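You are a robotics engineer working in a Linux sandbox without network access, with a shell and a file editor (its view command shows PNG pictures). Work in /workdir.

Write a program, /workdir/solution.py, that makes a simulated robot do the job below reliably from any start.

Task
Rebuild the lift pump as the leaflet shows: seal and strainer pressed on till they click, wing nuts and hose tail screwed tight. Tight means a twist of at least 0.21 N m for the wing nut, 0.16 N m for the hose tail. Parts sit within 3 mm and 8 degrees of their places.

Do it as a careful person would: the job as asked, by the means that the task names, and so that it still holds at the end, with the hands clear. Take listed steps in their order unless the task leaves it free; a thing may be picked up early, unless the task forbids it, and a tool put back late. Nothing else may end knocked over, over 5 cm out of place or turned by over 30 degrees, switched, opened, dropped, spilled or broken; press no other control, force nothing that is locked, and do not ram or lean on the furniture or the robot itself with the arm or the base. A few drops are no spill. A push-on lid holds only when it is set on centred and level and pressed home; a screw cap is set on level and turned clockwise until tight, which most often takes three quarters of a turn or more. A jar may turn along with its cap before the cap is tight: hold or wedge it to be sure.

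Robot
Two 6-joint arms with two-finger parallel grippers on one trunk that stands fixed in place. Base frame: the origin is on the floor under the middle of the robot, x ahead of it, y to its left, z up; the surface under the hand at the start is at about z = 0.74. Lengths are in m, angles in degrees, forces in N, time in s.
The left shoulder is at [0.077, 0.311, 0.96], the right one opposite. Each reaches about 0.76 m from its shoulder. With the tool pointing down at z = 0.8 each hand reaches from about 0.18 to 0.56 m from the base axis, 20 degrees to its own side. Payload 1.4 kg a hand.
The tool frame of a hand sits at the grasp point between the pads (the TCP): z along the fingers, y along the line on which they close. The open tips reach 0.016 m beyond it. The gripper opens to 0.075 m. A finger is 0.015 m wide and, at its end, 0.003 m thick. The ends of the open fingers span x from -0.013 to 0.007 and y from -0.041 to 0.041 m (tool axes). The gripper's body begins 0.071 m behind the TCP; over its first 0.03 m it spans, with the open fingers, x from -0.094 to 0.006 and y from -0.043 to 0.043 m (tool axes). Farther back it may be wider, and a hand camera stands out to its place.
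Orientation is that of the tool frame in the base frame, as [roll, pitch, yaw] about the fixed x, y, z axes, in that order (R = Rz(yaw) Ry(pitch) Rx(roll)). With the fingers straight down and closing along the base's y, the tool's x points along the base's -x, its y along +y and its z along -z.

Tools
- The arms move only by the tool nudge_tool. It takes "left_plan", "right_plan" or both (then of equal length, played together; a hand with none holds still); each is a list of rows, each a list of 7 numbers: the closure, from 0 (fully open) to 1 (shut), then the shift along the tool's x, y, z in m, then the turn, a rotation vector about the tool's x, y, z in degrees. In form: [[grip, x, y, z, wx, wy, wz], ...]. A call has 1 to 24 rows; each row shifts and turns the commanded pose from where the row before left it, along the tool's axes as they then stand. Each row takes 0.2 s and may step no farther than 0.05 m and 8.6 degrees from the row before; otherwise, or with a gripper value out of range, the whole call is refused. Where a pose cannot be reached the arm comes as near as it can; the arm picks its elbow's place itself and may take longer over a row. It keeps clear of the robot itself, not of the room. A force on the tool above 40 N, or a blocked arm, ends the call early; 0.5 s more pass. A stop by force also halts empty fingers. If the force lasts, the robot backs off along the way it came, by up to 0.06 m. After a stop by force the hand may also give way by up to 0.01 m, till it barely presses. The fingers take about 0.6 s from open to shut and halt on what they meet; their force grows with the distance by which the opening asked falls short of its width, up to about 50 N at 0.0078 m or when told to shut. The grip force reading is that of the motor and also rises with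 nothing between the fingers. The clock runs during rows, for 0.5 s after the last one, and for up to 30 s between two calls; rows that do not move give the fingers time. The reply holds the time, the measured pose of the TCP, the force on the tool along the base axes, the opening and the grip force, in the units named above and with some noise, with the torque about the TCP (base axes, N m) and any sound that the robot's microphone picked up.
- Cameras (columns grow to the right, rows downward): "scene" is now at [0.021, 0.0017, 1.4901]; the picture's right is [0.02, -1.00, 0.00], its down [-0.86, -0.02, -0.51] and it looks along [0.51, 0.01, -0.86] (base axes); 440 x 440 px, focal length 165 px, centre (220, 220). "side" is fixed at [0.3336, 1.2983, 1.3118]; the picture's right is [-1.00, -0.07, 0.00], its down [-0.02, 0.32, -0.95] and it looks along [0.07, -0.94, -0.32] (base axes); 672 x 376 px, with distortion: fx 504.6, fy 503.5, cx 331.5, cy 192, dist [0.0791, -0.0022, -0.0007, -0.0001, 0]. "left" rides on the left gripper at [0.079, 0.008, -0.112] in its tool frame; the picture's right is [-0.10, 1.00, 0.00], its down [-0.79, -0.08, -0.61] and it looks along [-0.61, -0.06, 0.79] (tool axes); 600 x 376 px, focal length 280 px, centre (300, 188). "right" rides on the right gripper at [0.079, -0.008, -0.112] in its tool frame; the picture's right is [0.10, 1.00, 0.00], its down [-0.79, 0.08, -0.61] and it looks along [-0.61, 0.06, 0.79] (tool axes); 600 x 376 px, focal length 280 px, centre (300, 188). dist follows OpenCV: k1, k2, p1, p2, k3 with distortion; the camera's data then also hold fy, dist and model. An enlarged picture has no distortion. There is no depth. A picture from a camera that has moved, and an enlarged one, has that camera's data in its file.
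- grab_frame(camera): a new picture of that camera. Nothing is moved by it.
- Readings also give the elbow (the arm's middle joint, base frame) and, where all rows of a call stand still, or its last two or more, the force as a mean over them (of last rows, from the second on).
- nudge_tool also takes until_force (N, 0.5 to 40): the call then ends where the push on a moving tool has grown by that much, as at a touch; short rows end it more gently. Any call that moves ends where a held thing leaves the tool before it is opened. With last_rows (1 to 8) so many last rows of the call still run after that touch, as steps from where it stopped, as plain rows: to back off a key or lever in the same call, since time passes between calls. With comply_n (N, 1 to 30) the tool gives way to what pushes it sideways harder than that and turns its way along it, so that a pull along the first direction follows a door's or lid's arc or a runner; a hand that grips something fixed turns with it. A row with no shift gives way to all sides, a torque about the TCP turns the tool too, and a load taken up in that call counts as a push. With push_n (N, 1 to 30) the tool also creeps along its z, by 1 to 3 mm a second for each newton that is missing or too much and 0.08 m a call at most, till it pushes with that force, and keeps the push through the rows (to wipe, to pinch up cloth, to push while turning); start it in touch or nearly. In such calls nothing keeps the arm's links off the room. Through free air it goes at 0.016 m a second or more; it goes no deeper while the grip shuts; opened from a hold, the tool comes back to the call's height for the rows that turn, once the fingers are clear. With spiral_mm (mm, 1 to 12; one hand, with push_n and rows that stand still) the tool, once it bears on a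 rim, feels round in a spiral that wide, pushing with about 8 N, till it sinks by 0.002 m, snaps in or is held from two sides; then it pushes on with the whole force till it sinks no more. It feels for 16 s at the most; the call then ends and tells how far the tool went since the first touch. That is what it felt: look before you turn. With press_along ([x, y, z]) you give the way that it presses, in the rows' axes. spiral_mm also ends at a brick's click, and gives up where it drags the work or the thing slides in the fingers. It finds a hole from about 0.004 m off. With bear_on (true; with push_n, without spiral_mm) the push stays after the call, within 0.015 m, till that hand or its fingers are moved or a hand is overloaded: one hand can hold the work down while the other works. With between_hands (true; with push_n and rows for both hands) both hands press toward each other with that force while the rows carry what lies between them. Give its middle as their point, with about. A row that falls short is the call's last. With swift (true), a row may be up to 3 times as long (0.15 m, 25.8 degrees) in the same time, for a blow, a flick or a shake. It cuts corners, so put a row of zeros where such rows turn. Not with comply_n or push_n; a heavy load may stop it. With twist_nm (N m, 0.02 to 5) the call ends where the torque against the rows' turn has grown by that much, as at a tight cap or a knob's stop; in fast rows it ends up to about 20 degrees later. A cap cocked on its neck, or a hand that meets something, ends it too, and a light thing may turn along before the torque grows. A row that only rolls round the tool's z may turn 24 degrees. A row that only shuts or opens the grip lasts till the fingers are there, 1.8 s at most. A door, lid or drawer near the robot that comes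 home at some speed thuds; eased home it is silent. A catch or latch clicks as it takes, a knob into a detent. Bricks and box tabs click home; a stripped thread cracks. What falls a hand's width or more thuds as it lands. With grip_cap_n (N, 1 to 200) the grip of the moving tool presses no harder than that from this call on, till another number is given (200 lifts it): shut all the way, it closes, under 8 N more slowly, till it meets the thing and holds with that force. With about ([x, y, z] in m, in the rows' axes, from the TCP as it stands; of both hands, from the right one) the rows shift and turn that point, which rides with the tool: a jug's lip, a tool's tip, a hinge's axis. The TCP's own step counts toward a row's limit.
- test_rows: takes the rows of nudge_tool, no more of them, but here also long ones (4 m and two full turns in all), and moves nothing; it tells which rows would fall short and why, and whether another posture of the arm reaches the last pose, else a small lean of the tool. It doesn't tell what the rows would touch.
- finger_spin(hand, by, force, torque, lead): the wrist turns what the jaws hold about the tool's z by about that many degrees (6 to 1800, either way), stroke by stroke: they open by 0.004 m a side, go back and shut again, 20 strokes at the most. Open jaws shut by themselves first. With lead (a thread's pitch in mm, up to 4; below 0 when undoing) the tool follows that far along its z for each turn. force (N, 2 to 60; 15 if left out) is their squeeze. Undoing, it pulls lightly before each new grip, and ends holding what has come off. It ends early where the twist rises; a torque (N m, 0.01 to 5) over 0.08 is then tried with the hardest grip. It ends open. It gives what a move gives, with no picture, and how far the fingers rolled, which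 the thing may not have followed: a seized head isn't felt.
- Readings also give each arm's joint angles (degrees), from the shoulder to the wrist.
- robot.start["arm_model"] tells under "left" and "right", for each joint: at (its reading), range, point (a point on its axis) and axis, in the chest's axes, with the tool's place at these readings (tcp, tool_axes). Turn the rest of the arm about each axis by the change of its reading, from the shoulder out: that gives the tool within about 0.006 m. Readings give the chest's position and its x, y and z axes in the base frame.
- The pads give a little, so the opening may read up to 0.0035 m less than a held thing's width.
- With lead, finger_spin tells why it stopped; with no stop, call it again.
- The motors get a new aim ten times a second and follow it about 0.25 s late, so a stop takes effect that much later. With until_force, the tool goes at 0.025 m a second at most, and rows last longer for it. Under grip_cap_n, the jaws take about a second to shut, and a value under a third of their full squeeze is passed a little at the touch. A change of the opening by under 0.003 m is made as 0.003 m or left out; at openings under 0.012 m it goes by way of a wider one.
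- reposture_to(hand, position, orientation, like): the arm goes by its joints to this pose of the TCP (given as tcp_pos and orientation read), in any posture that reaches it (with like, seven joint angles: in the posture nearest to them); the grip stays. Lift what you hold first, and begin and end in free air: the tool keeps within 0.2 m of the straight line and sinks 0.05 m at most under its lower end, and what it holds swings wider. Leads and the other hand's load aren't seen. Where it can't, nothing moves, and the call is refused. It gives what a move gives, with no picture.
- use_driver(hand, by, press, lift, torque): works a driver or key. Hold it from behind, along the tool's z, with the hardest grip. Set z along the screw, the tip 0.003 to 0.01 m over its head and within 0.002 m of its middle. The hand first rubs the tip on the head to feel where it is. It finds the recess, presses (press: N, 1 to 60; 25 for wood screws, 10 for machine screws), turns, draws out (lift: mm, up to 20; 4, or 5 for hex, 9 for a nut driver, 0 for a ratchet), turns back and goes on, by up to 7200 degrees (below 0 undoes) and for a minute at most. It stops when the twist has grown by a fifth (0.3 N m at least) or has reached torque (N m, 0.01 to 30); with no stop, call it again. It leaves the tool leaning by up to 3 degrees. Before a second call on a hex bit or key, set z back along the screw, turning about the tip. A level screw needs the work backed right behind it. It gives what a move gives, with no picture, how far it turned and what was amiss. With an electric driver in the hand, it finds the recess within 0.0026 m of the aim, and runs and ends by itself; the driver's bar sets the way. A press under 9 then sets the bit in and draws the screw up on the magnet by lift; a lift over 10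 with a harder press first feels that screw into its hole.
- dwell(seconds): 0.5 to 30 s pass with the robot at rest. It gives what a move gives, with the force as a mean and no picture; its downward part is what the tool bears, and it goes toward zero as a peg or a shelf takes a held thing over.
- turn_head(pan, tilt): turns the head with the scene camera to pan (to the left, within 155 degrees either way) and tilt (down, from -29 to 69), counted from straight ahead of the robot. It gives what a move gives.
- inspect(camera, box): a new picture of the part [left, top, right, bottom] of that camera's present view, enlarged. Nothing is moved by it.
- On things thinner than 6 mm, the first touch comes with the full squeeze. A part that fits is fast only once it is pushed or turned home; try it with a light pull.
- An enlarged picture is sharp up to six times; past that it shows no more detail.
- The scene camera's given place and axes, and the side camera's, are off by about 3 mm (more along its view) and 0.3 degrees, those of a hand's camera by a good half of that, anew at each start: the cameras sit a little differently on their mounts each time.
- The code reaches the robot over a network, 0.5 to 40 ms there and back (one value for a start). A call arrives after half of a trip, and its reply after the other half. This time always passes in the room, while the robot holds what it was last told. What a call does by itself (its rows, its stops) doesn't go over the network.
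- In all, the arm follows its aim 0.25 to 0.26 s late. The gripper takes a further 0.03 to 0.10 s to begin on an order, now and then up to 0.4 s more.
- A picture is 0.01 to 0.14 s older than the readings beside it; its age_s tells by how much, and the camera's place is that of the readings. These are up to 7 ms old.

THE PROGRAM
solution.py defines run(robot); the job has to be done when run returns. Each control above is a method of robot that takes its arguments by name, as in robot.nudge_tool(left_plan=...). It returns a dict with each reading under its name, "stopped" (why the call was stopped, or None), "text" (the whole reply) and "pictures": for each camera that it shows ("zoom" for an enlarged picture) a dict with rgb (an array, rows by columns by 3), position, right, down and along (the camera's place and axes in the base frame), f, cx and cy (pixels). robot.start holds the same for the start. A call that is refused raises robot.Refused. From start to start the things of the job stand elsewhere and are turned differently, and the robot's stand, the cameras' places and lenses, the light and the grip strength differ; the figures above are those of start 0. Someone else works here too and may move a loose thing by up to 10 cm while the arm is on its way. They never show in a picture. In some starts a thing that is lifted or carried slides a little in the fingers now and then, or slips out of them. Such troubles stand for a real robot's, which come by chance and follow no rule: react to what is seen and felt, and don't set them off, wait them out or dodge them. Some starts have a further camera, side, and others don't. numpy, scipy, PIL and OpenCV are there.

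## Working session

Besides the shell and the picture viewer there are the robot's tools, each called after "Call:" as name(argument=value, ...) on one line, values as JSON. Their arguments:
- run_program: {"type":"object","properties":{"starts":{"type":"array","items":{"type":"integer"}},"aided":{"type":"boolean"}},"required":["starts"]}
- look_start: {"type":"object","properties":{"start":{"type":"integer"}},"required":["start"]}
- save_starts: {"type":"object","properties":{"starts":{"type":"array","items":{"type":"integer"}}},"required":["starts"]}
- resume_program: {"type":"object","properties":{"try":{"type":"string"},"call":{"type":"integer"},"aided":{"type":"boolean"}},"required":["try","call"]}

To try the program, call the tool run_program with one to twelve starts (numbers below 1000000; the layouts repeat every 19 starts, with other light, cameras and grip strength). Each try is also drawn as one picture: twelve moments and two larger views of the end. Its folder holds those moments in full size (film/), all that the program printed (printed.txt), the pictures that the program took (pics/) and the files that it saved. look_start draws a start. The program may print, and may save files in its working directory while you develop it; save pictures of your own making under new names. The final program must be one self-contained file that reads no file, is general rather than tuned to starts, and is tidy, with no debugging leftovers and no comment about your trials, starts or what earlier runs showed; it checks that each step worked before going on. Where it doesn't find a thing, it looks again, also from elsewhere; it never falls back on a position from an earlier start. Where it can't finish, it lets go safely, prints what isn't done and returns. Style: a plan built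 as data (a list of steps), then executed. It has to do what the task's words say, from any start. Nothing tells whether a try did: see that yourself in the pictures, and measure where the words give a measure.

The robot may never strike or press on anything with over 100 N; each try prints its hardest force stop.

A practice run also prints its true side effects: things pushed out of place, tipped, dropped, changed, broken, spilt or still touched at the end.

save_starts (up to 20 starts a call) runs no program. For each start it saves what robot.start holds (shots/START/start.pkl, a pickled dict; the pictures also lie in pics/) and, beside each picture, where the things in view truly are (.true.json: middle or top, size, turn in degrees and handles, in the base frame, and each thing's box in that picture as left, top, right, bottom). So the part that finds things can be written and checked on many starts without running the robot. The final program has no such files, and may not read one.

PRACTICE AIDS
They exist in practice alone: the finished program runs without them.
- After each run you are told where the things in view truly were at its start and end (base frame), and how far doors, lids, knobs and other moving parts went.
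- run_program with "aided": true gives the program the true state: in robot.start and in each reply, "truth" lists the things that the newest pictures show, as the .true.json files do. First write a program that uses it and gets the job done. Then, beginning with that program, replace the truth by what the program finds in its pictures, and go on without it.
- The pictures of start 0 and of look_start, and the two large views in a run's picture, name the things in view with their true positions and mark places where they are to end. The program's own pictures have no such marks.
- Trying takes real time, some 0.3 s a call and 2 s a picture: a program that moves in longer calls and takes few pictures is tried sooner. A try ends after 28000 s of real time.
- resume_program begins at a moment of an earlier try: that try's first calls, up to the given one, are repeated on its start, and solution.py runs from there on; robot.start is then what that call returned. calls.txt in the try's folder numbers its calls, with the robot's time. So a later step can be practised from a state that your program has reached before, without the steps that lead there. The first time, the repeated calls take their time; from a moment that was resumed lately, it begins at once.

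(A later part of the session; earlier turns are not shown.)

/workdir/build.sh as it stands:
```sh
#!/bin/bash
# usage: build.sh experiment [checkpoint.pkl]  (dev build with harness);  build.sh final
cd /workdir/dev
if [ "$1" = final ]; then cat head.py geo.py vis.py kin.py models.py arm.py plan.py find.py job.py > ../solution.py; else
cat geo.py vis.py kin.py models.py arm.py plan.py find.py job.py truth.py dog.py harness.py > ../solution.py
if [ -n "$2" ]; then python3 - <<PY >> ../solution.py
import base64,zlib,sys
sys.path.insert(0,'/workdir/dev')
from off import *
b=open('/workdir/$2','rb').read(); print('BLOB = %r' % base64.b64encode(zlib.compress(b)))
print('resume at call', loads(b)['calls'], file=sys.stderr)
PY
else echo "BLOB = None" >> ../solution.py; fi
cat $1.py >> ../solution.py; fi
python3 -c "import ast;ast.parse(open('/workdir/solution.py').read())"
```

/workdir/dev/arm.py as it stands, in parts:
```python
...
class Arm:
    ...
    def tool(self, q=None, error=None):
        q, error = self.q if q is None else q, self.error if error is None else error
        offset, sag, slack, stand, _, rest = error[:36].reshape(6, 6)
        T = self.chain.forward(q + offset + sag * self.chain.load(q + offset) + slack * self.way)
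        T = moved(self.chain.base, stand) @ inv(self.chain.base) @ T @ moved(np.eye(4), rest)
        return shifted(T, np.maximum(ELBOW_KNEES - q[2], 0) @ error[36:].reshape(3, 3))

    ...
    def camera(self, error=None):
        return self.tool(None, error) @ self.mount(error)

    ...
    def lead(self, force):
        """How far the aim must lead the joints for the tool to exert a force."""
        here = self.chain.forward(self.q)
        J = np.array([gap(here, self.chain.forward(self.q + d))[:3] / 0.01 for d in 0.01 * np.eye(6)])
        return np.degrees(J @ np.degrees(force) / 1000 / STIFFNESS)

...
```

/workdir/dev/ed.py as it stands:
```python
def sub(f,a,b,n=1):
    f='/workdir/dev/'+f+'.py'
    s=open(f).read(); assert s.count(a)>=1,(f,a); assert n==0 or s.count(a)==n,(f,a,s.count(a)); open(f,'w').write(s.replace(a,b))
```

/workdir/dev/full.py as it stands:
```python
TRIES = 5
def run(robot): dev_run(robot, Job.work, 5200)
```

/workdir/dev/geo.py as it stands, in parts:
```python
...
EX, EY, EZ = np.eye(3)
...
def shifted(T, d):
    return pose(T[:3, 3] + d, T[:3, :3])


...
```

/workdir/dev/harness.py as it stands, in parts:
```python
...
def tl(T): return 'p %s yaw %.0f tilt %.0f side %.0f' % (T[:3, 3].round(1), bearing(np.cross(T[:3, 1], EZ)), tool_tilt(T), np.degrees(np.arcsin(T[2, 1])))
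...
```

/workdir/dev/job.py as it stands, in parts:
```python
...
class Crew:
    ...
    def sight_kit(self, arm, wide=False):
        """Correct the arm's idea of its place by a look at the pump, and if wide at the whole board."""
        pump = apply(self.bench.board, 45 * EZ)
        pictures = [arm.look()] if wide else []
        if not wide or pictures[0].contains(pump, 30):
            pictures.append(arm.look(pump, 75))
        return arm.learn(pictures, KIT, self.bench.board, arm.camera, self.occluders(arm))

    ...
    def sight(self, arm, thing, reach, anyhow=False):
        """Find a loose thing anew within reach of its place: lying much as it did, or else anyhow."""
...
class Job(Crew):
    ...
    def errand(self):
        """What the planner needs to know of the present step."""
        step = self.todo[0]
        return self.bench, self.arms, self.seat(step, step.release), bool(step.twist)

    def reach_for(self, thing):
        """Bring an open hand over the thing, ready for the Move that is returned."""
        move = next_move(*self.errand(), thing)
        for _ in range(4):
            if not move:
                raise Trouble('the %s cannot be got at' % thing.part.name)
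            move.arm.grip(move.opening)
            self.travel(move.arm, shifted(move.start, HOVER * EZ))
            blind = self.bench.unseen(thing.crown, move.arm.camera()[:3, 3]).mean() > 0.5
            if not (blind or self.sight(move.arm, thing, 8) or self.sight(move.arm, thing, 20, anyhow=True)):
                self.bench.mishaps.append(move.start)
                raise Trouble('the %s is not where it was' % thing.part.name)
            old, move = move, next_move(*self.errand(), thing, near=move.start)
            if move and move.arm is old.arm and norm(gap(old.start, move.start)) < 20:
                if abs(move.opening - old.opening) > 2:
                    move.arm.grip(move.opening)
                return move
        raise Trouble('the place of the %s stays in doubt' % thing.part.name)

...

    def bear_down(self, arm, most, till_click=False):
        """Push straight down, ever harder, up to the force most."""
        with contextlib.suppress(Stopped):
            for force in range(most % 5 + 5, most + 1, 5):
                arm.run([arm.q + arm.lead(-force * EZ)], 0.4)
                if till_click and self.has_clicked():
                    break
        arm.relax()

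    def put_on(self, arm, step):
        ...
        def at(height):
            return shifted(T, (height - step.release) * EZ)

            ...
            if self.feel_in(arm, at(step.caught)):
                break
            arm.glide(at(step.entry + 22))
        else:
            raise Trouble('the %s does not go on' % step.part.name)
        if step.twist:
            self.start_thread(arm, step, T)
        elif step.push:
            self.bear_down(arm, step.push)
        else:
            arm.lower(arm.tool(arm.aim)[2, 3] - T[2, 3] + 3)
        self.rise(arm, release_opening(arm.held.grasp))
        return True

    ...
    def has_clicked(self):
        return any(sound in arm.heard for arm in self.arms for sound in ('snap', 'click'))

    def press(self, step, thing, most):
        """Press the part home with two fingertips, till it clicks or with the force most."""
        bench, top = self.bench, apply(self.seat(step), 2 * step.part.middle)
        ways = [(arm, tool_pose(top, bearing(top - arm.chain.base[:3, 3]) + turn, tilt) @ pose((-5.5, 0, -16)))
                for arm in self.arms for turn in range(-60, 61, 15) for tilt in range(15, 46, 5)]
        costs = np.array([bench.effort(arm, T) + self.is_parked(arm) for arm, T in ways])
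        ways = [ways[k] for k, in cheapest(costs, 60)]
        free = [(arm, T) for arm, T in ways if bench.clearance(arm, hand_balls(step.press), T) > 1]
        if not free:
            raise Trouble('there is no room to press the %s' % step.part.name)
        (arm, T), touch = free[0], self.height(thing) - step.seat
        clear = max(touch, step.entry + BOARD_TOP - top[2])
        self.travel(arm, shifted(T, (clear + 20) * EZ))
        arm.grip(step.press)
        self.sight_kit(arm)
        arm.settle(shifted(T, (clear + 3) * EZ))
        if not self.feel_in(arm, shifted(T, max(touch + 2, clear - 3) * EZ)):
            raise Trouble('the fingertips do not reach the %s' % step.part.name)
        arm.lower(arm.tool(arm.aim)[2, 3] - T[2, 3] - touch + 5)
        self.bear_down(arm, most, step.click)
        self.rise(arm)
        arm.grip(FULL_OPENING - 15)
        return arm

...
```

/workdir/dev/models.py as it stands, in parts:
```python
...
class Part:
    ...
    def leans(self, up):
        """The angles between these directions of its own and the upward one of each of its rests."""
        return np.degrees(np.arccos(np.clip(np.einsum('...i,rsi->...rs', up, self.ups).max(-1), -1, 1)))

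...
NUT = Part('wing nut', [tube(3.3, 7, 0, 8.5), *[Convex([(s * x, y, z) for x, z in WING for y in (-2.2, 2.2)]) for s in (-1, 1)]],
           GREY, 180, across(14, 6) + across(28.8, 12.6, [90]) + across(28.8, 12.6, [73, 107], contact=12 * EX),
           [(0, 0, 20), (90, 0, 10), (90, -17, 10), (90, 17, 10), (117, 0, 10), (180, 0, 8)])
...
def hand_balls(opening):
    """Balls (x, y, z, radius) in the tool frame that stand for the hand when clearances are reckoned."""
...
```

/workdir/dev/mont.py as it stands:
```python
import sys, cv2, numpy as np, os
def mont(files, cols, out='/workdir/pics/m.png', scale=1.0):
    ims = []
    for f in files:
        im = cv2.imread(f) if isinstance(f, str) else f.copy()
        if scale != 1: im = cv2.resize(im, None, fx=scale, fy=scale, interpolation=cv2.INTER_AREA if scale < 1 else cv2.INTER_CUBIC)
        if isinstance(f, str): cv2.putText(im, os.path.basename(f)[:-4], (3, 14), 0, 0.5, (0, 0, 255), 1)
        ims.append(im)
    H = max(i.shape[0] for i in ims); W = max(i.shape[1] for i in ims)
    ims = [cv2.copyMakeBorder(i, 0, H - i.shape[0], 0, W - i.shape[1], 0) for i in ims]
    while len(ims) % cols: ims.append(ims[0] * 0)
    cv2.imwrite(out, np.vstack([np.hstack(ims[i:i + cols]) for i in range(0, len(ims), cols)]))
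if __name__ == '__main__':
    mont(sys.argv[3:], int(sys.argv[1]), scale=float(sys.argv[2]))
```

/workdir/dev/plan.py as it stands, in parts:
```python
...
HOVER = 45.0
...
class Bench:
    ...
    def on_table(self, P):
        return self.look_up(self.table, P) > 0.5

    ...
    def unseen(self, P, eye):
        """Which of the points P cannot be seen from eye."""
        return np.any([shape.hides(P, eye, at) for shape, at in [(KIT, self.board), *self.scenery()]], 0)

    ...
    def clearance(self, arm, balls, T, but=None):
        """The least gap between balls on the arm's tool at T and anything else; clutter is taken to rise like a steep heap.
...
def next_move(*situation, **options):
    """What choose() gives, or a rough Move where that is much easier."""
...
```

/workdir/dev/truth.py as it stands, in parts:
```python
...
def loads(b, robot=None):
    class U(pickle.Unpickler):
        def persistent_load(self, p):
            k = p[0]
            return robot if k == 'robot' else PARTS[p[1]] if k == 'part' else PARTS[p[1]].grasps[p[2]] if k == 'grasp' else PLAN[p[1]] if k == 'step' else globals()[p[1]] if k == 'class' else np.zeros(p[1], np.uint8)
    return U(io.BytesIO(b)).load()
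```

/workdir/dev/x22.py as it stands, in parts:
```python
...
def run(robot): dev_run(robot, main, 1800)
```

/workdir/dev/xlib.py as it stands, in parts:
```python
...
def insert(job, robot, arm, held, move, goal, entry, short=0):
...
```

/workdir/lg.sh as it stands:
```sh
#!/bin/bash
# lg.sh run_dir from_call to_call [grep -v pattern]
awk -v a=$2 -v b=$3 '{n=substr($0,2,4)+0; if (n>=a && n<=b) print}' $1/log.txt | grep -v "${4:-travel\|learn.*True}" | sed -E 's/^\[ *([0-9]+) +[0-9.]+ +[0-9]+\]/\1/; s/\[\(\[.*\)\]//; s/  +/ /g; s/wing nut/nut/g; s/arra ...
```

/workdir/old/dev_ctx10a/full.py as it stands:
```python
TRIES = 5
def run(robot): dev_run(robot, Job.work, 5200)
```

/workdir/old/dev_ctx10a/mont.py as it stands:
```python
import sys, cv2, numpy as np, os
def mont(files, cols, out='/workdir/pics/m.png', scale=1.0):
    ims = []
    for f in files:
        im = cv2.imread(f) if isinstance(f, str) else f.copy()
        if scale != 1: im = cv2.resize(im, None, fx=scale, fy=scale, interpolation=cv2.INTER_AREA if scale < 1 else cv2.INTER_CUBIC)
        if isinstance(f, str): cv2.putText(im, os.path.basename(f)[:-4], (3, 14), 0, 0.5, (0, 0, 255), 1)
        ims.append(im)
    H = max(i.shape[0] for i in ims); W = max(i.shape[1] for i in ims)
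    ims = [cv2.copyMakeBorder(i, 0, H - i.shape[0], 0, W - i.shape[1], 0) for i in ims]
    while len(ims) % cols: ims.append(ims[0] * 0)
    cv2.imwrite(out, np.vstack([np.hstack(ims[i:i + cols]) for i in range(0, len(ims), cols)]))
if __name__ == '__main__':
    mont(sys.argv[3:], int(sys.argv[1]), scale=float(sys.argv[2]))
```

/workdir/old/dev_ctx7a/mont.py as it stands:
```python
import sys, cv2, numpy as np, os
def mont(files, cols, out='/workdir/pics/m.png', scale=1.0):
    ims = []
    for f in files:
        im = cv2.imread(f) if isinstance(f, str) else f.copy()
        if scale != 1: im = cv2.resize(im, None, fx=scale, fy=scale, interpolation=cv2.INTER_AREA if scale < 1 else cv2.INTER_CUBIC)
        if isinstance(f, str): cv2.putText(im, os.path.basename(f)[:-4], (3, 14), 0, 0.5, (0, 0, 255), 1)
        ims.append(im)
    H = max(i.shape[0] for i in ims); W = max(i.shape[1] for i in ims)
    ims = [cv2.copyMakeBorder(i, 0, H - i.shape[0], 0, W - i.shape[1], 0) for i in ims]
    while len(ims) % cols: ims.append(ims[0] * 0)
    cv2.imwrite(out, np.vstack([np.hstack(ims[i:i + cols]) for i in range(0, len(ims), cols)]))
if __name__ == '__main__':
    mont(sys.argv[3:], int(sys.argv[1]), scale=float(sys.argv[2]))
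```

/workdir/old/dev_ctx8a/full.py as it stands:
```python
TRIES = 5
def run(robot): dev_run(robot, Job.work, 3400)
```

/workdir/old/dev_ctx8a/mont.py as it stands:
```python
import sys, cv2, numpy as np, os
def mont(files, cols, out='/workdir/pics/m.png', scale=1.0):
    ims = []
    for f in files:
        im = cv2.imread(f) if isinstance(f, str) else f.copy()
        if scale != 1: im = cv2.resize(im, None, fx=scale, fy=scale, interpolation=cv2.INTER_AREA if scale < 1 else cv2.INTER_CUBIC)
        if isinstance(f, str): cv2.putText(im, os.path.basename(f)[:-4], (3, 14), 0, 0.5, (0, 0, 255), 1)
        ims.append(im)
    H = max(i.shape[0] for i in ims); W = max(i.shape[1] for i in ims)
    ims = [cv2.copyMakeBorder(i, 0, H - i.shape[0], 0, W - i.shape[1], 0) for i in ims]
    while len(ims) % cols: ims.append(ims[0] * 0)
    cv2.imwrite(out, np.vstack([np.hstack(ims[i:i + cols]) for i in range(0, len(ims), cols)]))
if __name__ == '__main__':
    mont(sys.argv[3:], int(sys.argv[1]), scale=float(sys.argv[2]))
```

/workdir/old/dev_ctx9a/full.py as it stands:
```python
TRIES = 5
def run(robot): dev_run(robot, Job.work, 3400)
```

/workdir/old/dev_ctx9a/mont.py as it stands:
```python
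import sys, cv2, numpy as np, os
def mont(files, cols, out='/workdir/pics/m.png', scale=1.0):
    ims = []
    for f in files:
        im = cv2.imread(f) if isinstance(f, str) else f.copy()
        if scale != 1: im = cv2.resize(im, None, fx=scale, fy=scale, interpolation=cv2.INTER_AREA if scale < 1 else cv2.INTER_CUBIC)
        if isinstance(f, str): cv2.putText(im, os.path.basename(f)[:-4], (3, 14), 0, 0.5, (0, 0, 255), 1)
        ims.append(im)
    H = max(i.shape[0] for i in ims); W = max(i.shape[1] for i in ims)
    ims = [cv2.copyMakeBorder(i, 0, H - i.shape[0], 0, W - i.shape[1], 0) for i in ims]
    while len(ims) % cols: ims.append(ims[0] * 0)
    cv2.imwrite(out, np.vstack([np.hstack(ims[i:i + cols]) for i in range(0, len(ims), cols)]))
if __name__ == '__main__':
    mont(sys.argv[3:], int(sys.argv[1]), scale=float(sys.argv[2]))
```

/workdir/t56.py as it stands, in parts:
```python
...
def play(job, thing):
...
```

```bash
cd /workdir; for s in 0 2 3 5 72 8 13 18; do echo "== $s"; grep "STEP\|!!\|on seat\|PRESS\|settle\|feel_in\|SET DOWN" runs/035_start$s/log.txt | cut -c1-150; done
```

```text
== 0
[  39   63.6  251]  STEP 0 seal again 0
[  65   93.8  291]     settle [ 0.22 -0.45 -0.93  0.24  0.13 -0.01] tries 5
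[  67   98.0  301]    feel_in True [-0.22  2.07 -9.96] calls 2 F [-4.2, 2.4, -0.9]
[  72  101.8  310]   on seat seal True 0.52 [-0.51 -0.81  1.77  0.33 -0.4   0.51] 8] yaw -33 tilt 29 side -1 [] o011_seat
[  72  101.8  310]   PRESS 27
[  76  106.3  314]     settle [-0.35  0.28 -0.75  0.13  0.01  0.08] tries 1
[  77  107.6  315]    feel_in True [ 0.06  0.36 -2.64] calls 1 F [-0.6, -0.7, -0.1]
[  85  114.7  328]   on seat seal True 0.54 [-0.07  0.04  0.38 -0.31 -0.48  1.56] .3] yaw -32 tilt 25 side 0 [] o012_seat
[  85  114.7  328]  STEP 1 impeller again 0
[ 106  138.6  363]     settle [ 0.07  0.67 -0.66 -0.1   0.19 -0.18] tries 2
[ 107  139.9  365]    feel_in True [ 0.67  0.33 -0.45] calls 1 F [-5.3, 2.8, 1.9]
[ 117  148.8  390]   on seat impeller True 0.47 [-0.18  0.15 -0.01 -0.09 -0.4  -0.51] 1] yaw -20 tilt 31 side -2 [] o019_seat
== 2
[  39   64.7  230]  STEP 0 seal again 0
[  65   94.4  272]     settle [-0.76 -1.37 -1.15 -0.15  0.28  0.1 ] tries 5
[  67   98.7  282]    feel_in True [-1.24  2.18 -8.71] calls 2 F [5.9, 4.1, 0.5]
[  72  103.0  290]   on seat seal True 0.50 [-0.   -0.1   1.25  0.13 -0.18 -0.06] .4] yaw 30 tilt 18 side -0 [] o015_seat
[  72  103.0  290]   PRESS 27
[  78  110.5  298]     settle [0.31 0.07 0.9  0.17 0.15 0.11] tries 3
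[  79  112.1  299]    feel_in True [-0.38  0.14 -5.05] calls 1 F [-0.3, -0.4, -0.2]
[  88  120.4  315]   on seat seal True 0.56 [-0.1  -0.06  0.56  0.37 -0.35  1.31] 4.9] yaw 32 tilt 20 side 1 [] o016_seat
[  88  120.4  315]  STEP 1 impeller again 0
[ 114  154.6  362]     settle [-0.19  0.39  1.29  0.3  -0.13 -0.  ] tries 5
[ 115  156.1  365]    feel_in True [ 0.34 -0.19 -0.15] calls 1 F [-0.8, 0.0, 3.0]
[ 125  166.0  390]   on seat impeller True 0.51 [-0.18  0.03 -0.1   0.16 -0.26 -2.28] .1] yaw -24 tilt 30 side 0 [] o023_seat
== 3
[  39   63.5  228]  STEP 0 seal again 0
[  65   98.1  270]     settle [-0.25 -0.11 -1.47 -0.27  0.23 -0.05] tries 4
[  66   99.5  272]    feel_in True [ 0.41  0.21 -2.17] calls 1 F [0.5, 0.3, 0.9]
[  71  103.5  279]   on seat seal True 0.52 [-0.83  1.45 -0.09 -0.73 -0.95 -0.03] 7.1] yaw 26 tilt 19 side 1 [] o010_seat
[  71  103.5  279]   PRESS 27
[  76  109.5  283]     settle [-0.18  0.1   0.13 -0.05  0.01 -0.08] tries 2
[  77  111.0  285]    feel_in True [-0.44 -0.13 -4.49] calls 1 F [0.9, 1.0, 0.7]
[  85  118.0  297]   on seat seal True 0.60 [-0.07 -0.03  0.41  0.28 -0.26 -1.48] .9] yaw 32 tilt 25 side -0 [] o011_seat
[  85  118.0  297]  STEP 1 impeller again 0
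[ 109  148.2  340]     settle [-0.26  0.37  0.1   0.13 -0.03 -0.34] tries 3
[ 110  149.7  343]    feel_in True [ 0.24 -0.44 -0.43] calls 1 F [-0.5, 0.1, 3.4]
[ 120  158.8  368]   on seat impeller True 0.49 [-0.19 -0.1   0.16  0.01 -0.39 -0.92] 4] yaw -23 tilt 30 side -1 [] o018_seat
== 5
[  39   64.5  237]  STEP 0 seal again 0
[  61   92.9  275]     settle [-0.04  0.41 -0.66  0.09  0.04  0.09] tries 3
[  62   94.3  277]    feel_in True [ 0.68  0.69 -2.66] calls 1 F [-1.8, 0.8, 0.4]
[  67   98.1  283]   on seat seal True 0.63 [-0.06  0.08  1.73 -0.37 -0.46 -1.  ] .2] yaw -40 tilt 10 side 0 [] o010_seat
[  67   98.1  283]   PRESS 27
[  72  104.2  289]     settle [ 0.05 -0.35  0.26 -0.05 -0.07  0.14] tries 2
[  73  105.8  290]    feel_in True [ 0.59  0.83 -3.69] calls 1 F [-0.1, 0.2, 0.2]
[  81  112.6  305]   on seat seal True 0.57 [-0.08  0.06  0.44 -0.21 -0.37 -0.7 ] . ] yaw -41 tilt 15 side 0 [] o011_seat
[  81  112.6  305]  STEP 1 impeller again 0
[ 103  138.8  351]     settle [ 0.32  0.11  1.47 -0.1  -0.53  0.15] tries 3
[ 104  140.3  355]    feel_in True [ 0.36  1.02 -0.67] calls 1 F [0.3, -0.7, 3.6]
[ 114  148.3  384]   on seat impeller True 0.47 [-0.12  0.18 -0.16 -0.27 -0.11  0.15] 4] yaw -46 tilt 11 side -0 [] o018_seat
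== 72
[  39   62.0  245]  STEP 0 seal again 0
[  60   85.4  278]     settle [ 0.25  0.35  0.29 -0.05 -0.06 -0.18] tries 1
[  61   87.0  281]    feel_in True [ 0.23  0.66 -5.07] calls 1 F [3.0, -2.0, 0.9]
[  66   91.3  288]   on seat seal True 0.52 [-0.44 -0.82  1.78  0.26 -0.38  2.19] 8] yaw -28 tilt 30 side -1 [] o011_seat
[  66   91.3  288]   PRESS 27
[  71   97.5  293]     settle [-0.34  0.52  0.03  0.08  0.06  0.2 ] tries 2
[  72   99.0  294]    feel_in True [ 0.01  0.39 -3.07] calls 1 F [1.1, -0.3, 0.6]
[  80  106.0  308]   on seat seal True 0.55 [ 0.    0.03  0.26 -0.21 -0.33  0.65] .2] yaw -29 tilt 35 side 0 [] o012_seat
[  80  106.0  308]  STEP 1 impeller again 0
[ 101  130.9  349]     settle [-0.37 -0.08 -0.74  0.17  0.07 -0.24] tries 2
[ 102  132.2  352]    feel_in True [-0.5  -0.08 -0.54] calls 1 F [1.7, -1.8, 3.9]
[ 112  141.7  378]   on seat impeller True 0.45 [ 0.02  0.15  0.32 -0.14 -0.3  -1.12] 7] yaw -23 tilt 32 side -0 [] o019_seat
== 8
[  41   63.3  250]  STEP 0 seal again 0
[  63   90.4  284]     settle [ 0.02  0.52  0.08  0.1   0.09 -0.2 ] tries 2
[  64   91.9  287]    feel_in True [ 0.37  0.02 -1.31] calls 1 F [0.4, -0.3, 1.1]
[  69   95.7  292]   on seat seal True 0.47 [-0.12  0.03  1.23 -0.27 -0.38  2.25] .6] yaw -42 tilt 9 side -0 [] o010_seat
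[  69   95.7  292]   PRESS 27
[  73  100.1  296]     settle [-0.13 -0.41 -0.6  -0.32 -0.16 -0.06] tries 1
[  74  101.5  297]    feel_in True [-0.3  -0.23 -0.9 ] calls 1 F [-0.7, -0.4, 0.6]
[  82  108.4  310]   on seat seal True 0.58 [-0.11  0.05  0.45 -0.18 -0.34  0.48] .2] yaw -40 tilt 15 side 0 [] o011_seat
[  82  108.4  310]  STEP 1 impeller again 0
[ 103  131.6  351]     settle [ 0.14 -0.09  0.94 -0.01 -0.21  0.29] tries 1
[ 104  133.2  355]    feel_in True [-0.34 -0.6  -0.48] calls 1 F [0.6, -0.8, 2.6]
[ 114  141.1  378]   on seat impeller True 0.47 [-0.25  0.26  0.03 -0.11 -0.23  1.11] 3.1] yaw -45 tilt 9 side 1 [] o018_seat
== 13
[  39   63.9  216]  STEP 0 seal again 0
[  60   90.1  248]     settle [-0.26  0.3  -0.89 -0.01 -0.28  0.15] tries 1
[  62   94.3  258]    feel_in True [ 0.92  1.11 -0.76] calls 2 F [-4.8, 4.7, 1.5]
[  67   98.3  265]   on seat seal True 0.52 [-0.06  0.08  1.52 -0.52 -0.47  1.61]  ] yaw -38 tilt 10 side -2 [] o011_seat
[  67   98.3  265]   PRESS 27
[  72  104.2  270]     settle [-0.53 -0.53 -0.31  0.23  0.08 -0.05] tries 2
[  73  105.7  271]    feel_in True [ 0.19  0.5  -2.09] calls 1 F [1.0, -0.7, 0.0]
[  81  112.8  283]   on seat seal True 0.49 [-0.02 -0.01  0.26 -0.21 -0.15  0.  ] .4] yaw -39 tilt 15 side 0 [] o012_seat
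[  81  112.8  283]  STEP 1 impeller again 0
[ 105  141.8  329]     settle [-0.7   0.39  0.11 -0.18 -0.   -0.01] tries 5
[ 107  146.3  338]    feel_in True [ 0.88  1.37 -0.19] calls 2 F [-0.1, -1.3, 2.7]
[ 117  154.7  361]   on seat impeller True 0.47 [-0.11  0.37  0.07 -0.31 -0.09  0.66] 8] yaw -46 tilt 11 side -0 [] o019_seat
== 18
[  39   63.7  219]  STEP 0 seal again 0
[  59   88.6  252]     settle [-0.15  0.57 -0.06  0.07  0.06  0.04] tries 1
[  60   90.2  255]    feel_in True [-0.26  0.06 -0.2 ] calls 1 F [0.0, -1.1, 2.0]
[  65   94.0  262]   on seat seal True 0.43 [-0.01  0.11  1.63 -0.59 -0.47  1.84] .1] yaw -50 tilt 10 side 0 [] o013_seat
[  65   94.0  262]   PRESS 27
[  70   99.9  267]     settle [ 0.44 -0.18  0.75 -0.09 -0.06 -0.04] tries 2
[  71  101.5  268]    feel_in True [ 0.11  0.82 -4.49] calls 1 F [-1.2, 1.1, 0.5]
[  79  108.1  283]   on seat seal True 0.45 [-0.09  0.08  0.54 -0.38 -0.32  1.67] 1] yaw -45 tilt 16 side -0 [] o014_seat
[  79  108.1  283]  STEP 1 impeller again 0
[ 102  134.5  326]     settle [ 0.16  0.26  0.22  0.02  0.07 -0.05] tries 3
[ 103  136.0  329]    feel_in True [-0.17  0.96 -0.24] calls 1 F [-0.3, -0.3, 3.0]
[ 113  145.0  360]   on seat impeller True 0.43 [-0.21  0.3   0.29 -0.41 -0.01  1.17] 5] yaw -44 tilt 11 side -0 [] o021_seat
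```

```bash
cd /workdir; W=170 ./lg.sh runs/035_start2 58 68; W=170 ./lg.sh runs/035_start2 107 125;  W=170 ./lg.sh runs/035_start0 58 68
```

```text
60 held True seal 0.51 [ 0.42 -0.09 -1.1 0.08 -0.98 -0.03] open 18.3 world seal mid [494.3 -29.4 846.2] tilt 1 yaw 30 o014
61 try [ 0.23 0.63 -0.37 0.22 0.55 0.29] trim [0. 0. 0. 0. 0. 0.]
62 try [ 0.13 0.44 -0.4 0.18 0.01 -0.07] trim [ 0.03 0.12 -0.25 -0.17 0.13 0.03]
63 try [ 0.19 0.54 -0.16 0.19 0.26 0.33] trim [-0. 0.11 -0.53 -0.32 -0.11 -0.2 ]
64 try [ 0.2 0.45 -0.02 0.15 0.29 0.19] trim [ 0.01 0.15 -0.48 -0.35 -0.05 -0.07]
65 try [ 0.27 0.44 -0.32 0.04 0.31 0.34] trim [ 0.03 0.14 -0.4 -0.35 -0. -0.06]
65 settle [-0.76 -1.37 -1.15 -0.15 0.28 0.1 ] tries 5
67 feel_in True [-1.24 2.18 -8.71] calls 2 F [5.9, 4.1, 0.5]
109 held True impeller 0.47 [-0.04 -0.05 0.12 -0.07 -0.04 -0.42] open 14.4 world impeller mid [494. -27.5 849.6] tilt 0 yaw 0 o022
110 try [ 0.15 0.61 -0.32 0.14 0.01 0.23] trim [0. 0. 0. 0. 0. 0.]
111 try [ 0.14 0.57 -0.47 0.32 0.06 0.14] trim [ 0. 0.11 -0.23 -0.14 -0.08 0. ]
112 try [ 0.22 0.32 0.38 -0.3 0.19 0.35] trim [-0. 0.16 -0.42 -0.29 -0.11 -0.03]
113 try [ 0.11 0.47 -0.34 0.08 0.1 0.32] trim [ 0.03 0.09 -0.2 -0.13 -0.08 0.03]
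114 try [ 0.21 0.54 -0.07 -0.28 0.42 0.22] trim [-0.02 0.12 -0.48 -0.24 -0.11 0.08]
114 settle [-0.19 0.39 1.29 0.3 -0.13 -0. ] tries 5
115 feel_in True [ 0.34 -0.19 -0.15] calls 1 F [-0.8, 0.0, 3.0]
116 F [4.5, -4.0, 7.5] [490.81 -25.11 850.22]
117 F [0.1, 0.0, 11.5] [489.7 -25.09 845. ]
118 F [-4.1, 3.5, 17.8] [488.33 -23.84 836.91]
119 F [-1.3, 0.2, 26.0] [486.23 -23.22 833.33]
120 F [-3.6, 3.1, 29.1] [483.98 -22.51 825.85]
125 on seat impeller True 0.51 [-0.18 0.03 -0.1 0.16 -0.26 -2.28] .1] yaw -24 tilt 30 side 0 [] o023
125 END
60 held True seal 0.38 [-0.13 -0.03 0.35 0.13 0.61 0.01] open 19.0 world seal mid [502.6 20.3 846.2] tilt 0 yaw -32 o010
61 try [ 0.16 0.42 0.28 -0.26 0.49 0.41] trim [0. 0. 0. 0. 0. 0.]
62 try [0.12 0.36 0.15 0.06 0.53 0.36] trim [0. 0.04 0.01 0.02 0.11 0.08]
63 try [-0.14 0.51 -0.04 0.07 0.06 -0.1 ] trim [-0.01 0.03 -0.03 -0.09 0.19 0.1 ]
64 try [ 0.07 0.72 -0.25 0.13 0.38 0.32] trim [-0.2 0.14 -0.21 -0.22 -0.06 -0.19]
65 try [ 0.08 0.21 0.4 -0.29 0.4 0.14] trim [-0.15 0.24 -0.33 -0.26 0.03 -0.07]
65 settle [ 0.22 -0.45 -0.93 0.24 0.13 -0.01] tries 5
67 feel_in True [-0.22 2.07 -9.96] calls 2 F [-4.2, 2.4, -0.9]
```

```bash
cd /workdir; for s in 2 5 8 72; do echo == $s; grep "  F \[\|feel_in\|<nudge" runs/035_start$s/log.txt | cut -c1-140; done
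```

```text
== 2
[  67   98.7  282]    feel_in True [-1.24  2.18 -8.71] calls 2 F [5.9, 4.1, 0.5]
[  79  112.1  299]    feel_in True [-0.38  0.14 -5.05] calls 1 F [-0.3, -0.4, -0.2]
[  81  114.5  303]        F [-3.4, -3.3, 7.6] [492.69 -27.52 833.45]
[  82  115.5  305]        F [-3.6, -1.9, 12.2] [491.87 -27.42 831.23]
[  83  116.4  308]           <nudge_tool {}> heard: snap
[  83  116.4  308]        F [-0.5, 0.2, 18.7] [490.66 -27.48 827.99]
[ 115  156.1  365]    feel_in True [ 0.34 -0.19 -0.15] calls 1 F [-0.8, 0.0, 3.0]
[ 116  157.2  368]        F [4.5, -4.0, 7.5] [490.81 -25.11 850.22]
[ 117  158.2  370]        F [0.1, 0.0, 11.5] [489.7  -25.09 845.  ]
[ 118  159.3  373]        F [-4.1, 3.5, 17.8] [488.33 -23.84 836.91]
[ 119  160.2  376]        F [-1.3, 0.2, 26.0] [486.23 -23.22 833.33]
[ 120  161.2  379]        F [-3.6, 3.1, 29.1] [483.98 -22.51 825.85]
== 5
[  62   94.3  277]    feel_in True [ 0.68  0.69 -2.66] calls 1 F [-1.8, 0.8, 0.4]
[  73  105.8  290]    feel_in True [ 0.59  0.83 -3.69] calls 1 F [-0.1, 0.2, 0.2]
[  75  108.0  295]        F [-1.0, 1.6, 9.4] [392.37  15.09 834.85]
[  76  109.1  298]           <nudge_tool {}> heard: snap
[  76  109.1  298]        F [-3.9, 2.8, 12.0] [392.5   16.48 833.69]
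[ 104  140.3  355]    feel_in True [ 0.36  1.02 -0.67] calls 1 F [0.3, -0.7, 3.6]
[ 105  141.1  358]        F [1.1, -0.3, 6.0] [387.97  21.41 850.93]
[ 106  142.0  361]        F [0.4, 0.3, 11.1] [387.36  21.08 845.85]
[ 107  143.0  365]        F [0.5, -0.7, 19.2] [387.18  21.25 842.03]
[ 108  143.9  369]        F [-0.4, 0.8, 24.6] [387.01  22.68 841.11]
[ 109  144.7  372]        F [1.1, -1.5, 29.4] [385.14  24.54 836.59]
== 8
[  64   91.9  287]    feel_in True [ 0.37  0.02 -1.31] calls 1 F [0.4, -0.3, 1.1]
[  74  101.5  297]    feel_in True [-0.3  -0.23 -0.9 ] calls 1 F [-0.7, -0.4, 0.6]
[  76  103.9  302]        F [1.1, -1.5, 8.6] [402.98  13.83 835.5 ]
[  77  104.8  304]           <nudge_tool {}> heard: snap
[  77  104.8  304]        F [-1.2, 0.3, 13.9] [403.57  15.18 833.62]
[ 104  133.2  355]    feel_in True [-0.34 -0.6  -0.48] calls 1 F [0.6, -0.8, 2.6]
[ 105  134.1  357]        F [-3.4, 3.3, 5.4] [399.95  15.15 850.92]
[ 106  135.1  361]        F [2.2, -1.5, 12.3] [400.39  16.19 844.14]
[ 107  136.0  364]        F [0.4, -1.3, 19.4] [400.04  16.6  843.13]
[ 108  136.7  367]        F [0.5, -0.4, 23.2] [399.    17.3  841.57]
[ 109  137.5  370]        F [1.2, -0.2, 27.8] [397.23  17.6  838.05]
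== 72
[  61   87.0  281]    feel_in True [ 0.23  0.66 -5.07] calls 1 F [3.0, -2.0, 0.9]
[  72   99.0  294]    feel_in True [ 0.01  0.39 -3.07] calls 1 F [1.1, -0.3, 0.6]
[  74  101.5  299]        F [-2.7, 1.9, 8.7] [537.52  29.51 834.07]
[  75  102.4  301]           <nudge_tool {}> heard: snap
[  75  102.4  301]        F [0.4, -0.5, 13.8] [538.02  31.61 832.27]
[ 102  132.2  352]    feel_in True [-0.5  -0.08 -0.54] calls 1 F [1.7, -1.8, 3.9]
[ 103  133.4  355]        F [4.6, -1.8, 6.4] [537.58  28.94 849.49]
[ 104  134.4  357]        F [-2.9, 0.8, 12.2] [538.42  31.59 843.57]
[ 105  135.3  360]        F [-3.9, 2.0, 20.9] [537.25  30.91 838.43]
[ 106  136.3  363]        F [-7.1, 3.5, 25.5] [532.53  31.81 829.84]
[ 107  137.3  366]        F [-3.0, 1.9, 34.1] [532.65  34.23 828.37]
```

```bash
cd /workdir; python3 - <<'E'
import sys; sys.path.insert(0,'dev')
from ed import *
sub('job', '''    def bear_down(self, arm, most, till_click=False):
        """Push straight down, ever harder, up to the force most."""
        with contextlib.suppress(Stopped):
            for force in range(most % 5 + 5, most + 1, 5):
                arm.run([arm.q + arm.lead(-force * EZ)], 0.4)
                if till_click and self.has_clicked():
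                    break
''', '''    def bear_down(self, arm, most, done):
        """Push straight down, ever harder, till done() or up to the force most."""
        with contextlib.suppress(Stopped):
            for force in range(most % 5 + 5, most + 1, 5):
                arm.run([arm.q + arm.lead(-force * EZ)], 0.4)
                if done():
                    break
''')
sub('job', "self.bear_down(arm, step.push)", "self.bear_down(arm, step.push, lambda: arm.tool()[2, 3] < at(step.seat - 3)[2, 3])")
sub('job', "self.bear_down(arm, most, step.click)", "self.bear_down(arm, most, lambda: step.click and self.has_clicked())")
E
grep "STEP\|!!" runs/032_start73/log.txt | cut -c1-160; cat t56.py; ls runs/032_start73/ck_*
```

```text
[  41   63.9  150]  STEP 0 seal again 0
[  83  106.6  223]  STEP 1 impeller again 0
[ 128  156.1  322]  STEP 2 gasket again 0
[ 157  185.5  384]  STEP 3 cover again 0
[ 185  217.4  437]  STEP 4 wing nut again 0
[ 286  401.2 1024]      !! run Stopped stopped in row 6 (left hand): the torque grew by the amount asked; the commanded pose is now the measured one 
[ 313  434.8 1216]      !! run Stopped stopped in row 9 (left hand): the torque grew by the amount asked; the commanded pose is now the measured one 
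[ 337  454.6 1286]  STEP 5 wing nut again 0
[ 464  677.5 1761]      !! run Stopped stopped in row 18 (left hand): the torque grew by the amount asked; the commanded pose is now the measured one 
[ 505  719.3 1881]      !! run Stopped stopped in row 7 (left hand): the torque grew by the amount asked; the commanded pose is now the measured one 
[ 529  738.6 1957]  STEP 6 wing nut again 0
[ 553  789.0 2024]   !! take Trouble the fingers missed the wing nut 
[ 557  796.1 2032]  STEP 6 wing nut again 1
[ 617  936.0 2225]      !! run Stopped the arm fell short 
[ 621  939.9 2229]  STEP 6 wing nut again 2
[ 676 1070.6 2416]      !! run Stopped the arm fell short 
[ 680 1074.8 2420]  STEP 6 wing nut again 3
[ 751 1236.8 2654]   !! locate Trouble no wing nut is to be found 
[ 754 1241.8 2659]  STEP 6 wing nut again 4
[ 827 1417.5 2922]      !! run Stopped the arm fell short 
from t44 import *
def play(job, thing):
    b = job.bench; part = thing.part; line = ''; b.loose.insert(0, thing)
    try:
        for n in range(6):
            m = next_move(*job.errand(), thing)
            if not m: raise Trouble('no move')
            arm = m.arm
            line += ' [t%.0f] %s %s w%.0f+%.0f (%.1f,%.1f) c%.0f' % (angle_between(thing.T[:3, 2], EZ), arm.hand[0], tl(m.start), m.grasp.width, m.opening - m.grasp.width, m.grasp.spot[0], 16 - m.grasp.spot[2], m.cost)
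            arm.held = Thing(part, inv(m.grasp.T), m.grasp); b.loose.remove(thing)
            T = job.fitting_pose(arm, job.todo[0]) if m.direct else None
            if T is not None: line += ' => %s' % tl(T); break
            T = set_down_pose(b, arm, functools.partial(choose, *job.errand(), tries=200)); P = T @ arm.held.T
            line += ' %s-> down tilt %.0f lean %.0f\n     ' % ('NOFIT' if m.direct else '', tool_tilt(T), angle_between(P[:3, 2], EZ))
            thing = Thing(part, part.settled(P)); b.loose.insert(0, thing)
    except Trouble as e: line += ' TROUBLE %s' % e
    for a in job.arms: a.held = None
    b.loose = [t for t in b.loose if t is not thing]
    print('    ', line)
if __name__ == '__main__':
    job = loads(open('runs/031_start34/ck_5_0.pkl','rb').read())['job']
    play(job, Thing(NUT, shifted(NUT.standing(rot(EZ * 100)), (450, -50, 754))))
    job = loads(open('runs/031_start35/ck_5_1.pkl','rb').read())['job']; job.bench.loose = [t for t in job.bench.loose if t.part is not NUT]
    for yaw in (0, 35, 90):
        play(job, Thing(NUT, shifted(NUT.standing(rot(EZ * yaw) @ rot(EX * 180)), (506, 155, 740))))
    play(job, Thing(NUT, shifted(NUT.standing(rot(EZ * 100) @ rot(EX * 90)), (164.3, 34.7, 740))))
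runs/032_start73/ck_0_0.pkl
runs/032_start73/ck_1_0.pkl
runs/032_start73/ck_2_0.pkl
runs/032_start73/ck_3_0.pkl
runs/032_start73/ck_4_0.pkl
runs/032_start73/ck_5_0.pkl
runs/032_start73/ck_6_0.pkl
runs/032_start73/ck_6_1.pkl
runs/032_start73/ck_6_2.pkl
runs/032_start73/ck_6_3.pkl
runs/032_start73/ck_6_4.pkl
```

```bash
cd /workdir; W=230 ./lg.sh runs/032_start73 529 560; grep -n "== 16" -A14 all_truth.txt | head -30;  grep -n "^16\|start 16" all_truth.txt | head
```

```text
529 on seat nut True 0.40 [-0.05 0.03 0.02 -0.47 -0.52 19.28] .1] yaw 19 tilt 17 side -0 [] o089
529 STEP 6 nut again 0
529 LOCATE nut
539 SURVEY board [345.47 17.44 754. ] 0.1 leaflet [538. 3.] -5 o090
539 strainer mid [512.3 -31.8 751. ] tilt 180 yaw 2
539 hose tail mid [461.8 329.3 757.9] tilt 0 yaw -7
539 poppet mid [303.7 363.1 759. ] tilt 0 yaw -8
539 runners-up [('hose tail', ([260., 252., 780.]))]
545 sight True nut mid [170.4 28.8 746.9] tilt 90 yaw 100 moved [ 0.13 1.1 -0.13 19.36 3.36 -1.23] ['0.41/0.79/0.72', '0.47/0.78/0.78'] [] o091
545 choose ('right', 'p [178.6 29.6 759.2] yaw 10 tilt -10 side 3', 'w 29/45', ([ 3, 0, 13]), 'detour', '', 'c32 0.8s')
548 choose ('right', 'p [178.6 29.6 759.2] yaw 10 tilt -10 side 3', 'w 29/45', ([ 3, 0, 13]), 'detour', '', 'c32 0.8s')
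548 TAKE nut mid [170.4 28.8 746.9] tilt 90 yaw 100
551 sight False nut mid [170.4 28.8 746.9] tilt 90 yaw 100 moved [0. 0. 0. 0. 0. 0.] ['0.00/0.00/-1.00'] o092
553 <nudge_tool {}> heard: thud
553 grip right 0.0 -> 0.0
553 !! take Trouble the fingers missed the nut 
553 RECOVER
557 STEP 6 nut again 1
557 LOCATE nut
560 sight False nut mid [170.4 28.8 746.9] tilt 90 yaw 100 moved [0. 0. 0. 0. 0. 0.] ['0.00/0.00/-1.00', '0.32/0.00/0.05'] [] o093
37:== 16 [0.31 0.11 0.99] [ 0.29 -0.16  0.99] [3.4, 66.5] 4 174
38-   tail 0.462 0.331 0.758 40 0;   strainer 0.511 -0.03 0.751 -139 180;   leaflet 0.629 -0.004 0.873 -95 0;{'name': 'orange t-shirt', 'centre': [0.484, -0.422, 0.777], 'corners': [[0.532, -0.34, 0.746], [0.423, -0.328, 0.745], [0.449, -0.496, 0.742], [0.558, -0.51, 0.742]], 'top_z': 0.865, 'own_corners': [[0.412, -0.421, 0.741], [0.483, -0.408, 0.742], [0.536, -0.511, 0.741], [0.435, -0.348, 0.742]], 'lies_open': 0.18, 'neck': [0.573, -0.433, 0.745], 'box': [0, 184, 49, 269]}
39-   cover 0.388 -0.243 0.766 -106 0;   motor 0.345 0.03 0.797 -90 0;   poppet 0.304 0.365 0.759 46 0;   nut 0.169 0.032 0.747 100 90;   nut 0.234 -0.062 0.761 -76 90;   nut 0.462 0.117 0.761 9 90;
40-== 17 [0.26 0.08 0.99] [ 0.29 -0.17  0.99] [0.2, 60.8] 4 206
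41-   tail 0.359 0.355 0.752 -100 107;   strainer 0.37 -0.099 0.765 98 0;   leaflet 0.671 -0.027 0.873 -80 0;{'name': 'orange t-shirt', 'centre': [0.534, -0.422, 0.777], 'corners': [[0.582, -0.34, 0.746], [0.473, -0.328, 0.745], [0.499, -0.496, 0.742], [0.608, -0.51, 0.742]], 'top_z': 0.865, 'own_corners': [[0.462, -0.421, 0.741], [0.533, -0.408, 0.742], [0.586, -0.511, 0.741], [0.485, -0.348, 0.742]], 'lies_open': 0.18, 'neck': [0.623, -0.433, 0.745], 'box': [0, 209, 84, 316]}
42-   cover 0.221 -0.244 0.757 -147 12;   motor 0.395 0.03 0.797 -90 0;   poppet 0.441 0.258 0.773 -173 0;   nut 0.255 0.07 0.747 94 90;   nut 0.364 -0.297 0.747 0 90;   nut 0.444 -0.066 0.761 -30 90;
43-== 18 [0.26 0.08 1.02] [ 0.31 -0.24  0.99] [-6.0, 64.0] 4 173
44-   tail 0.331 0.244 0.772 -14 0;   strainer 0.308 -0.353 0.751 41 0;   leaflet 0.662 -0.093 0.873 -91 0;{'name': 'orange t-shirt', 'centre': [0.534, -0.472, 0.777], 'corners': [[0.582, -0.39, 0.746], [0.473, -0.378, 0.745], [0.499, -0.546, 0.742], [0.608, -0.56, 0.742]], 'top_z': 0.865, 'own_corners': [[0.462, -0.471, 0.741], [0.533, -0.458, 0.742], [0.586, -0.561, 0.741], [0.485, -0.398, 0.742]], 'lies_open': 0.18, 'neck': [0.623, -0.483, 0.745], 'box': [0, 209, 74, 306]}
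45-   cover 0.414 -0.236 0.766 -16 0;   motor 0.395 -0.02 0.797 -90 0;   poppet 0.516 0.253 0.773 147 0;   nut 0.242 -0.194 0.747 171 90;   nut 0.248 -0.129 0.747 -167 90;   nut 0.297 0.01 0.761 27 90;
```

```bash
cd /workdir; export OMP_NUM_THREADS=1; cat > t67.py <<'E'
from t56 import *
job = loads(open('runs/032_start73/ck_6_1.pkl','rb').read())['job']; b = job.bench; b.mishaps = []
nut = [t for t in b.loose if t.part is NUT][0]; b.loose.remove(nut)
print(nut.middle, nut.T[:3,:3].round(2), NUT.leans(nut.T[2,:3]))
print('table edge', [ (y, min(x for x in range(130,300,1) if b.on_table(np.array([[x,y,740.]]))[0])) for y in (-100,0,30,100)])
m = next_move(*job.errand(), nut); print(m.grasp.margin, m.start[:3,3], tl(m.start), b.clearance(m.arm, hand_balls(m.opening), m.start, nut), b.unseen(nut.crown, (shifted(m.start, HOVER*EZ) @ m.arm.lens)[:3,3]).mean())
play(job, nut)
E
python3 t67.py; ls runs/032_start73/o091*; python3 dev/mont.py 2 0.8 runs/032_start73/o091*.jpg runs/032_start73/o092*.jpg
```

```text
[170.42  28.75 746.89] [[-0.17  0.    0.99]
 [ 0.98 -0.05  0.17]
 [ 0.05  1.    0.  ]] [89.71  2.71 19.69 14.31 27.41 90.29]
table edge [(-100, 130), (0, 130), (30, 130), (100, 130)]
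3.5 [178.3   29.62 757.23] yaw   10 tilt -10 side   3 -1.0465535340013048 1.0
      [t90] r yaw   10 tilt -10 side   3 w29+16 (3.0,5.0) c32 -> down tilt 55 lean 25
      [t0] l yaw  -47 tilt  20 side  -0 w14+16 (1.0,5.0) c2 => yaw   53 tilt  20 side   0
runs/032_start73/o091_sightwingnut.jpg
runs/032_start73/o091_sightwingnut.pkl
```

View /workdir/pics/m.png

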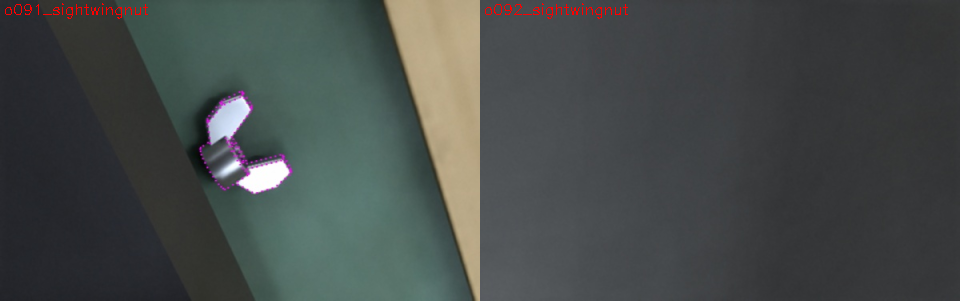

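```bash
cd /workdir; python3 - <<'E'
import sys; sys.path.insert(0,'dev')
from ed import *
sub('job', '''            blind = self.bench.unseen(thing.crown, move.arm.camera()[:3, 3]).mean() > 0.5
            if not (blind or self.sight(move.arm, thing, 8) or self.sight(move.arm, thing, 20, anyhow=True)):
''', '''            if self.bench.unseen(thing.crown, move.arm.camera()[:3, 3]).mean() > 0.5:
                self.sight_kit(move.arm, wide=True)
            elif not (self.sight(move.arm, thing, 8) or self.sight(move.arm, thing, 20, anyhow=True)):
''')
E
sed -i 's/5200/9000/' dev/full.py; cat dev/full.py; ./build.sh full; df -h /workdir | tail -1; du -sh runs
nohup bash -c 'for i in $(seq 1 200); do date; free -m | head -2 | tail -1; ps aux --sort=-rss | head -4 | cut -c1-130; sleep 60; done' > mon.txt 2>&1 &
```

```text
TRIES = 5
def run(robot): dev_run(robot, Job.work, 9000)
/dev/vda        252G  5.4G   76G   7% /
3.7G	runs
```

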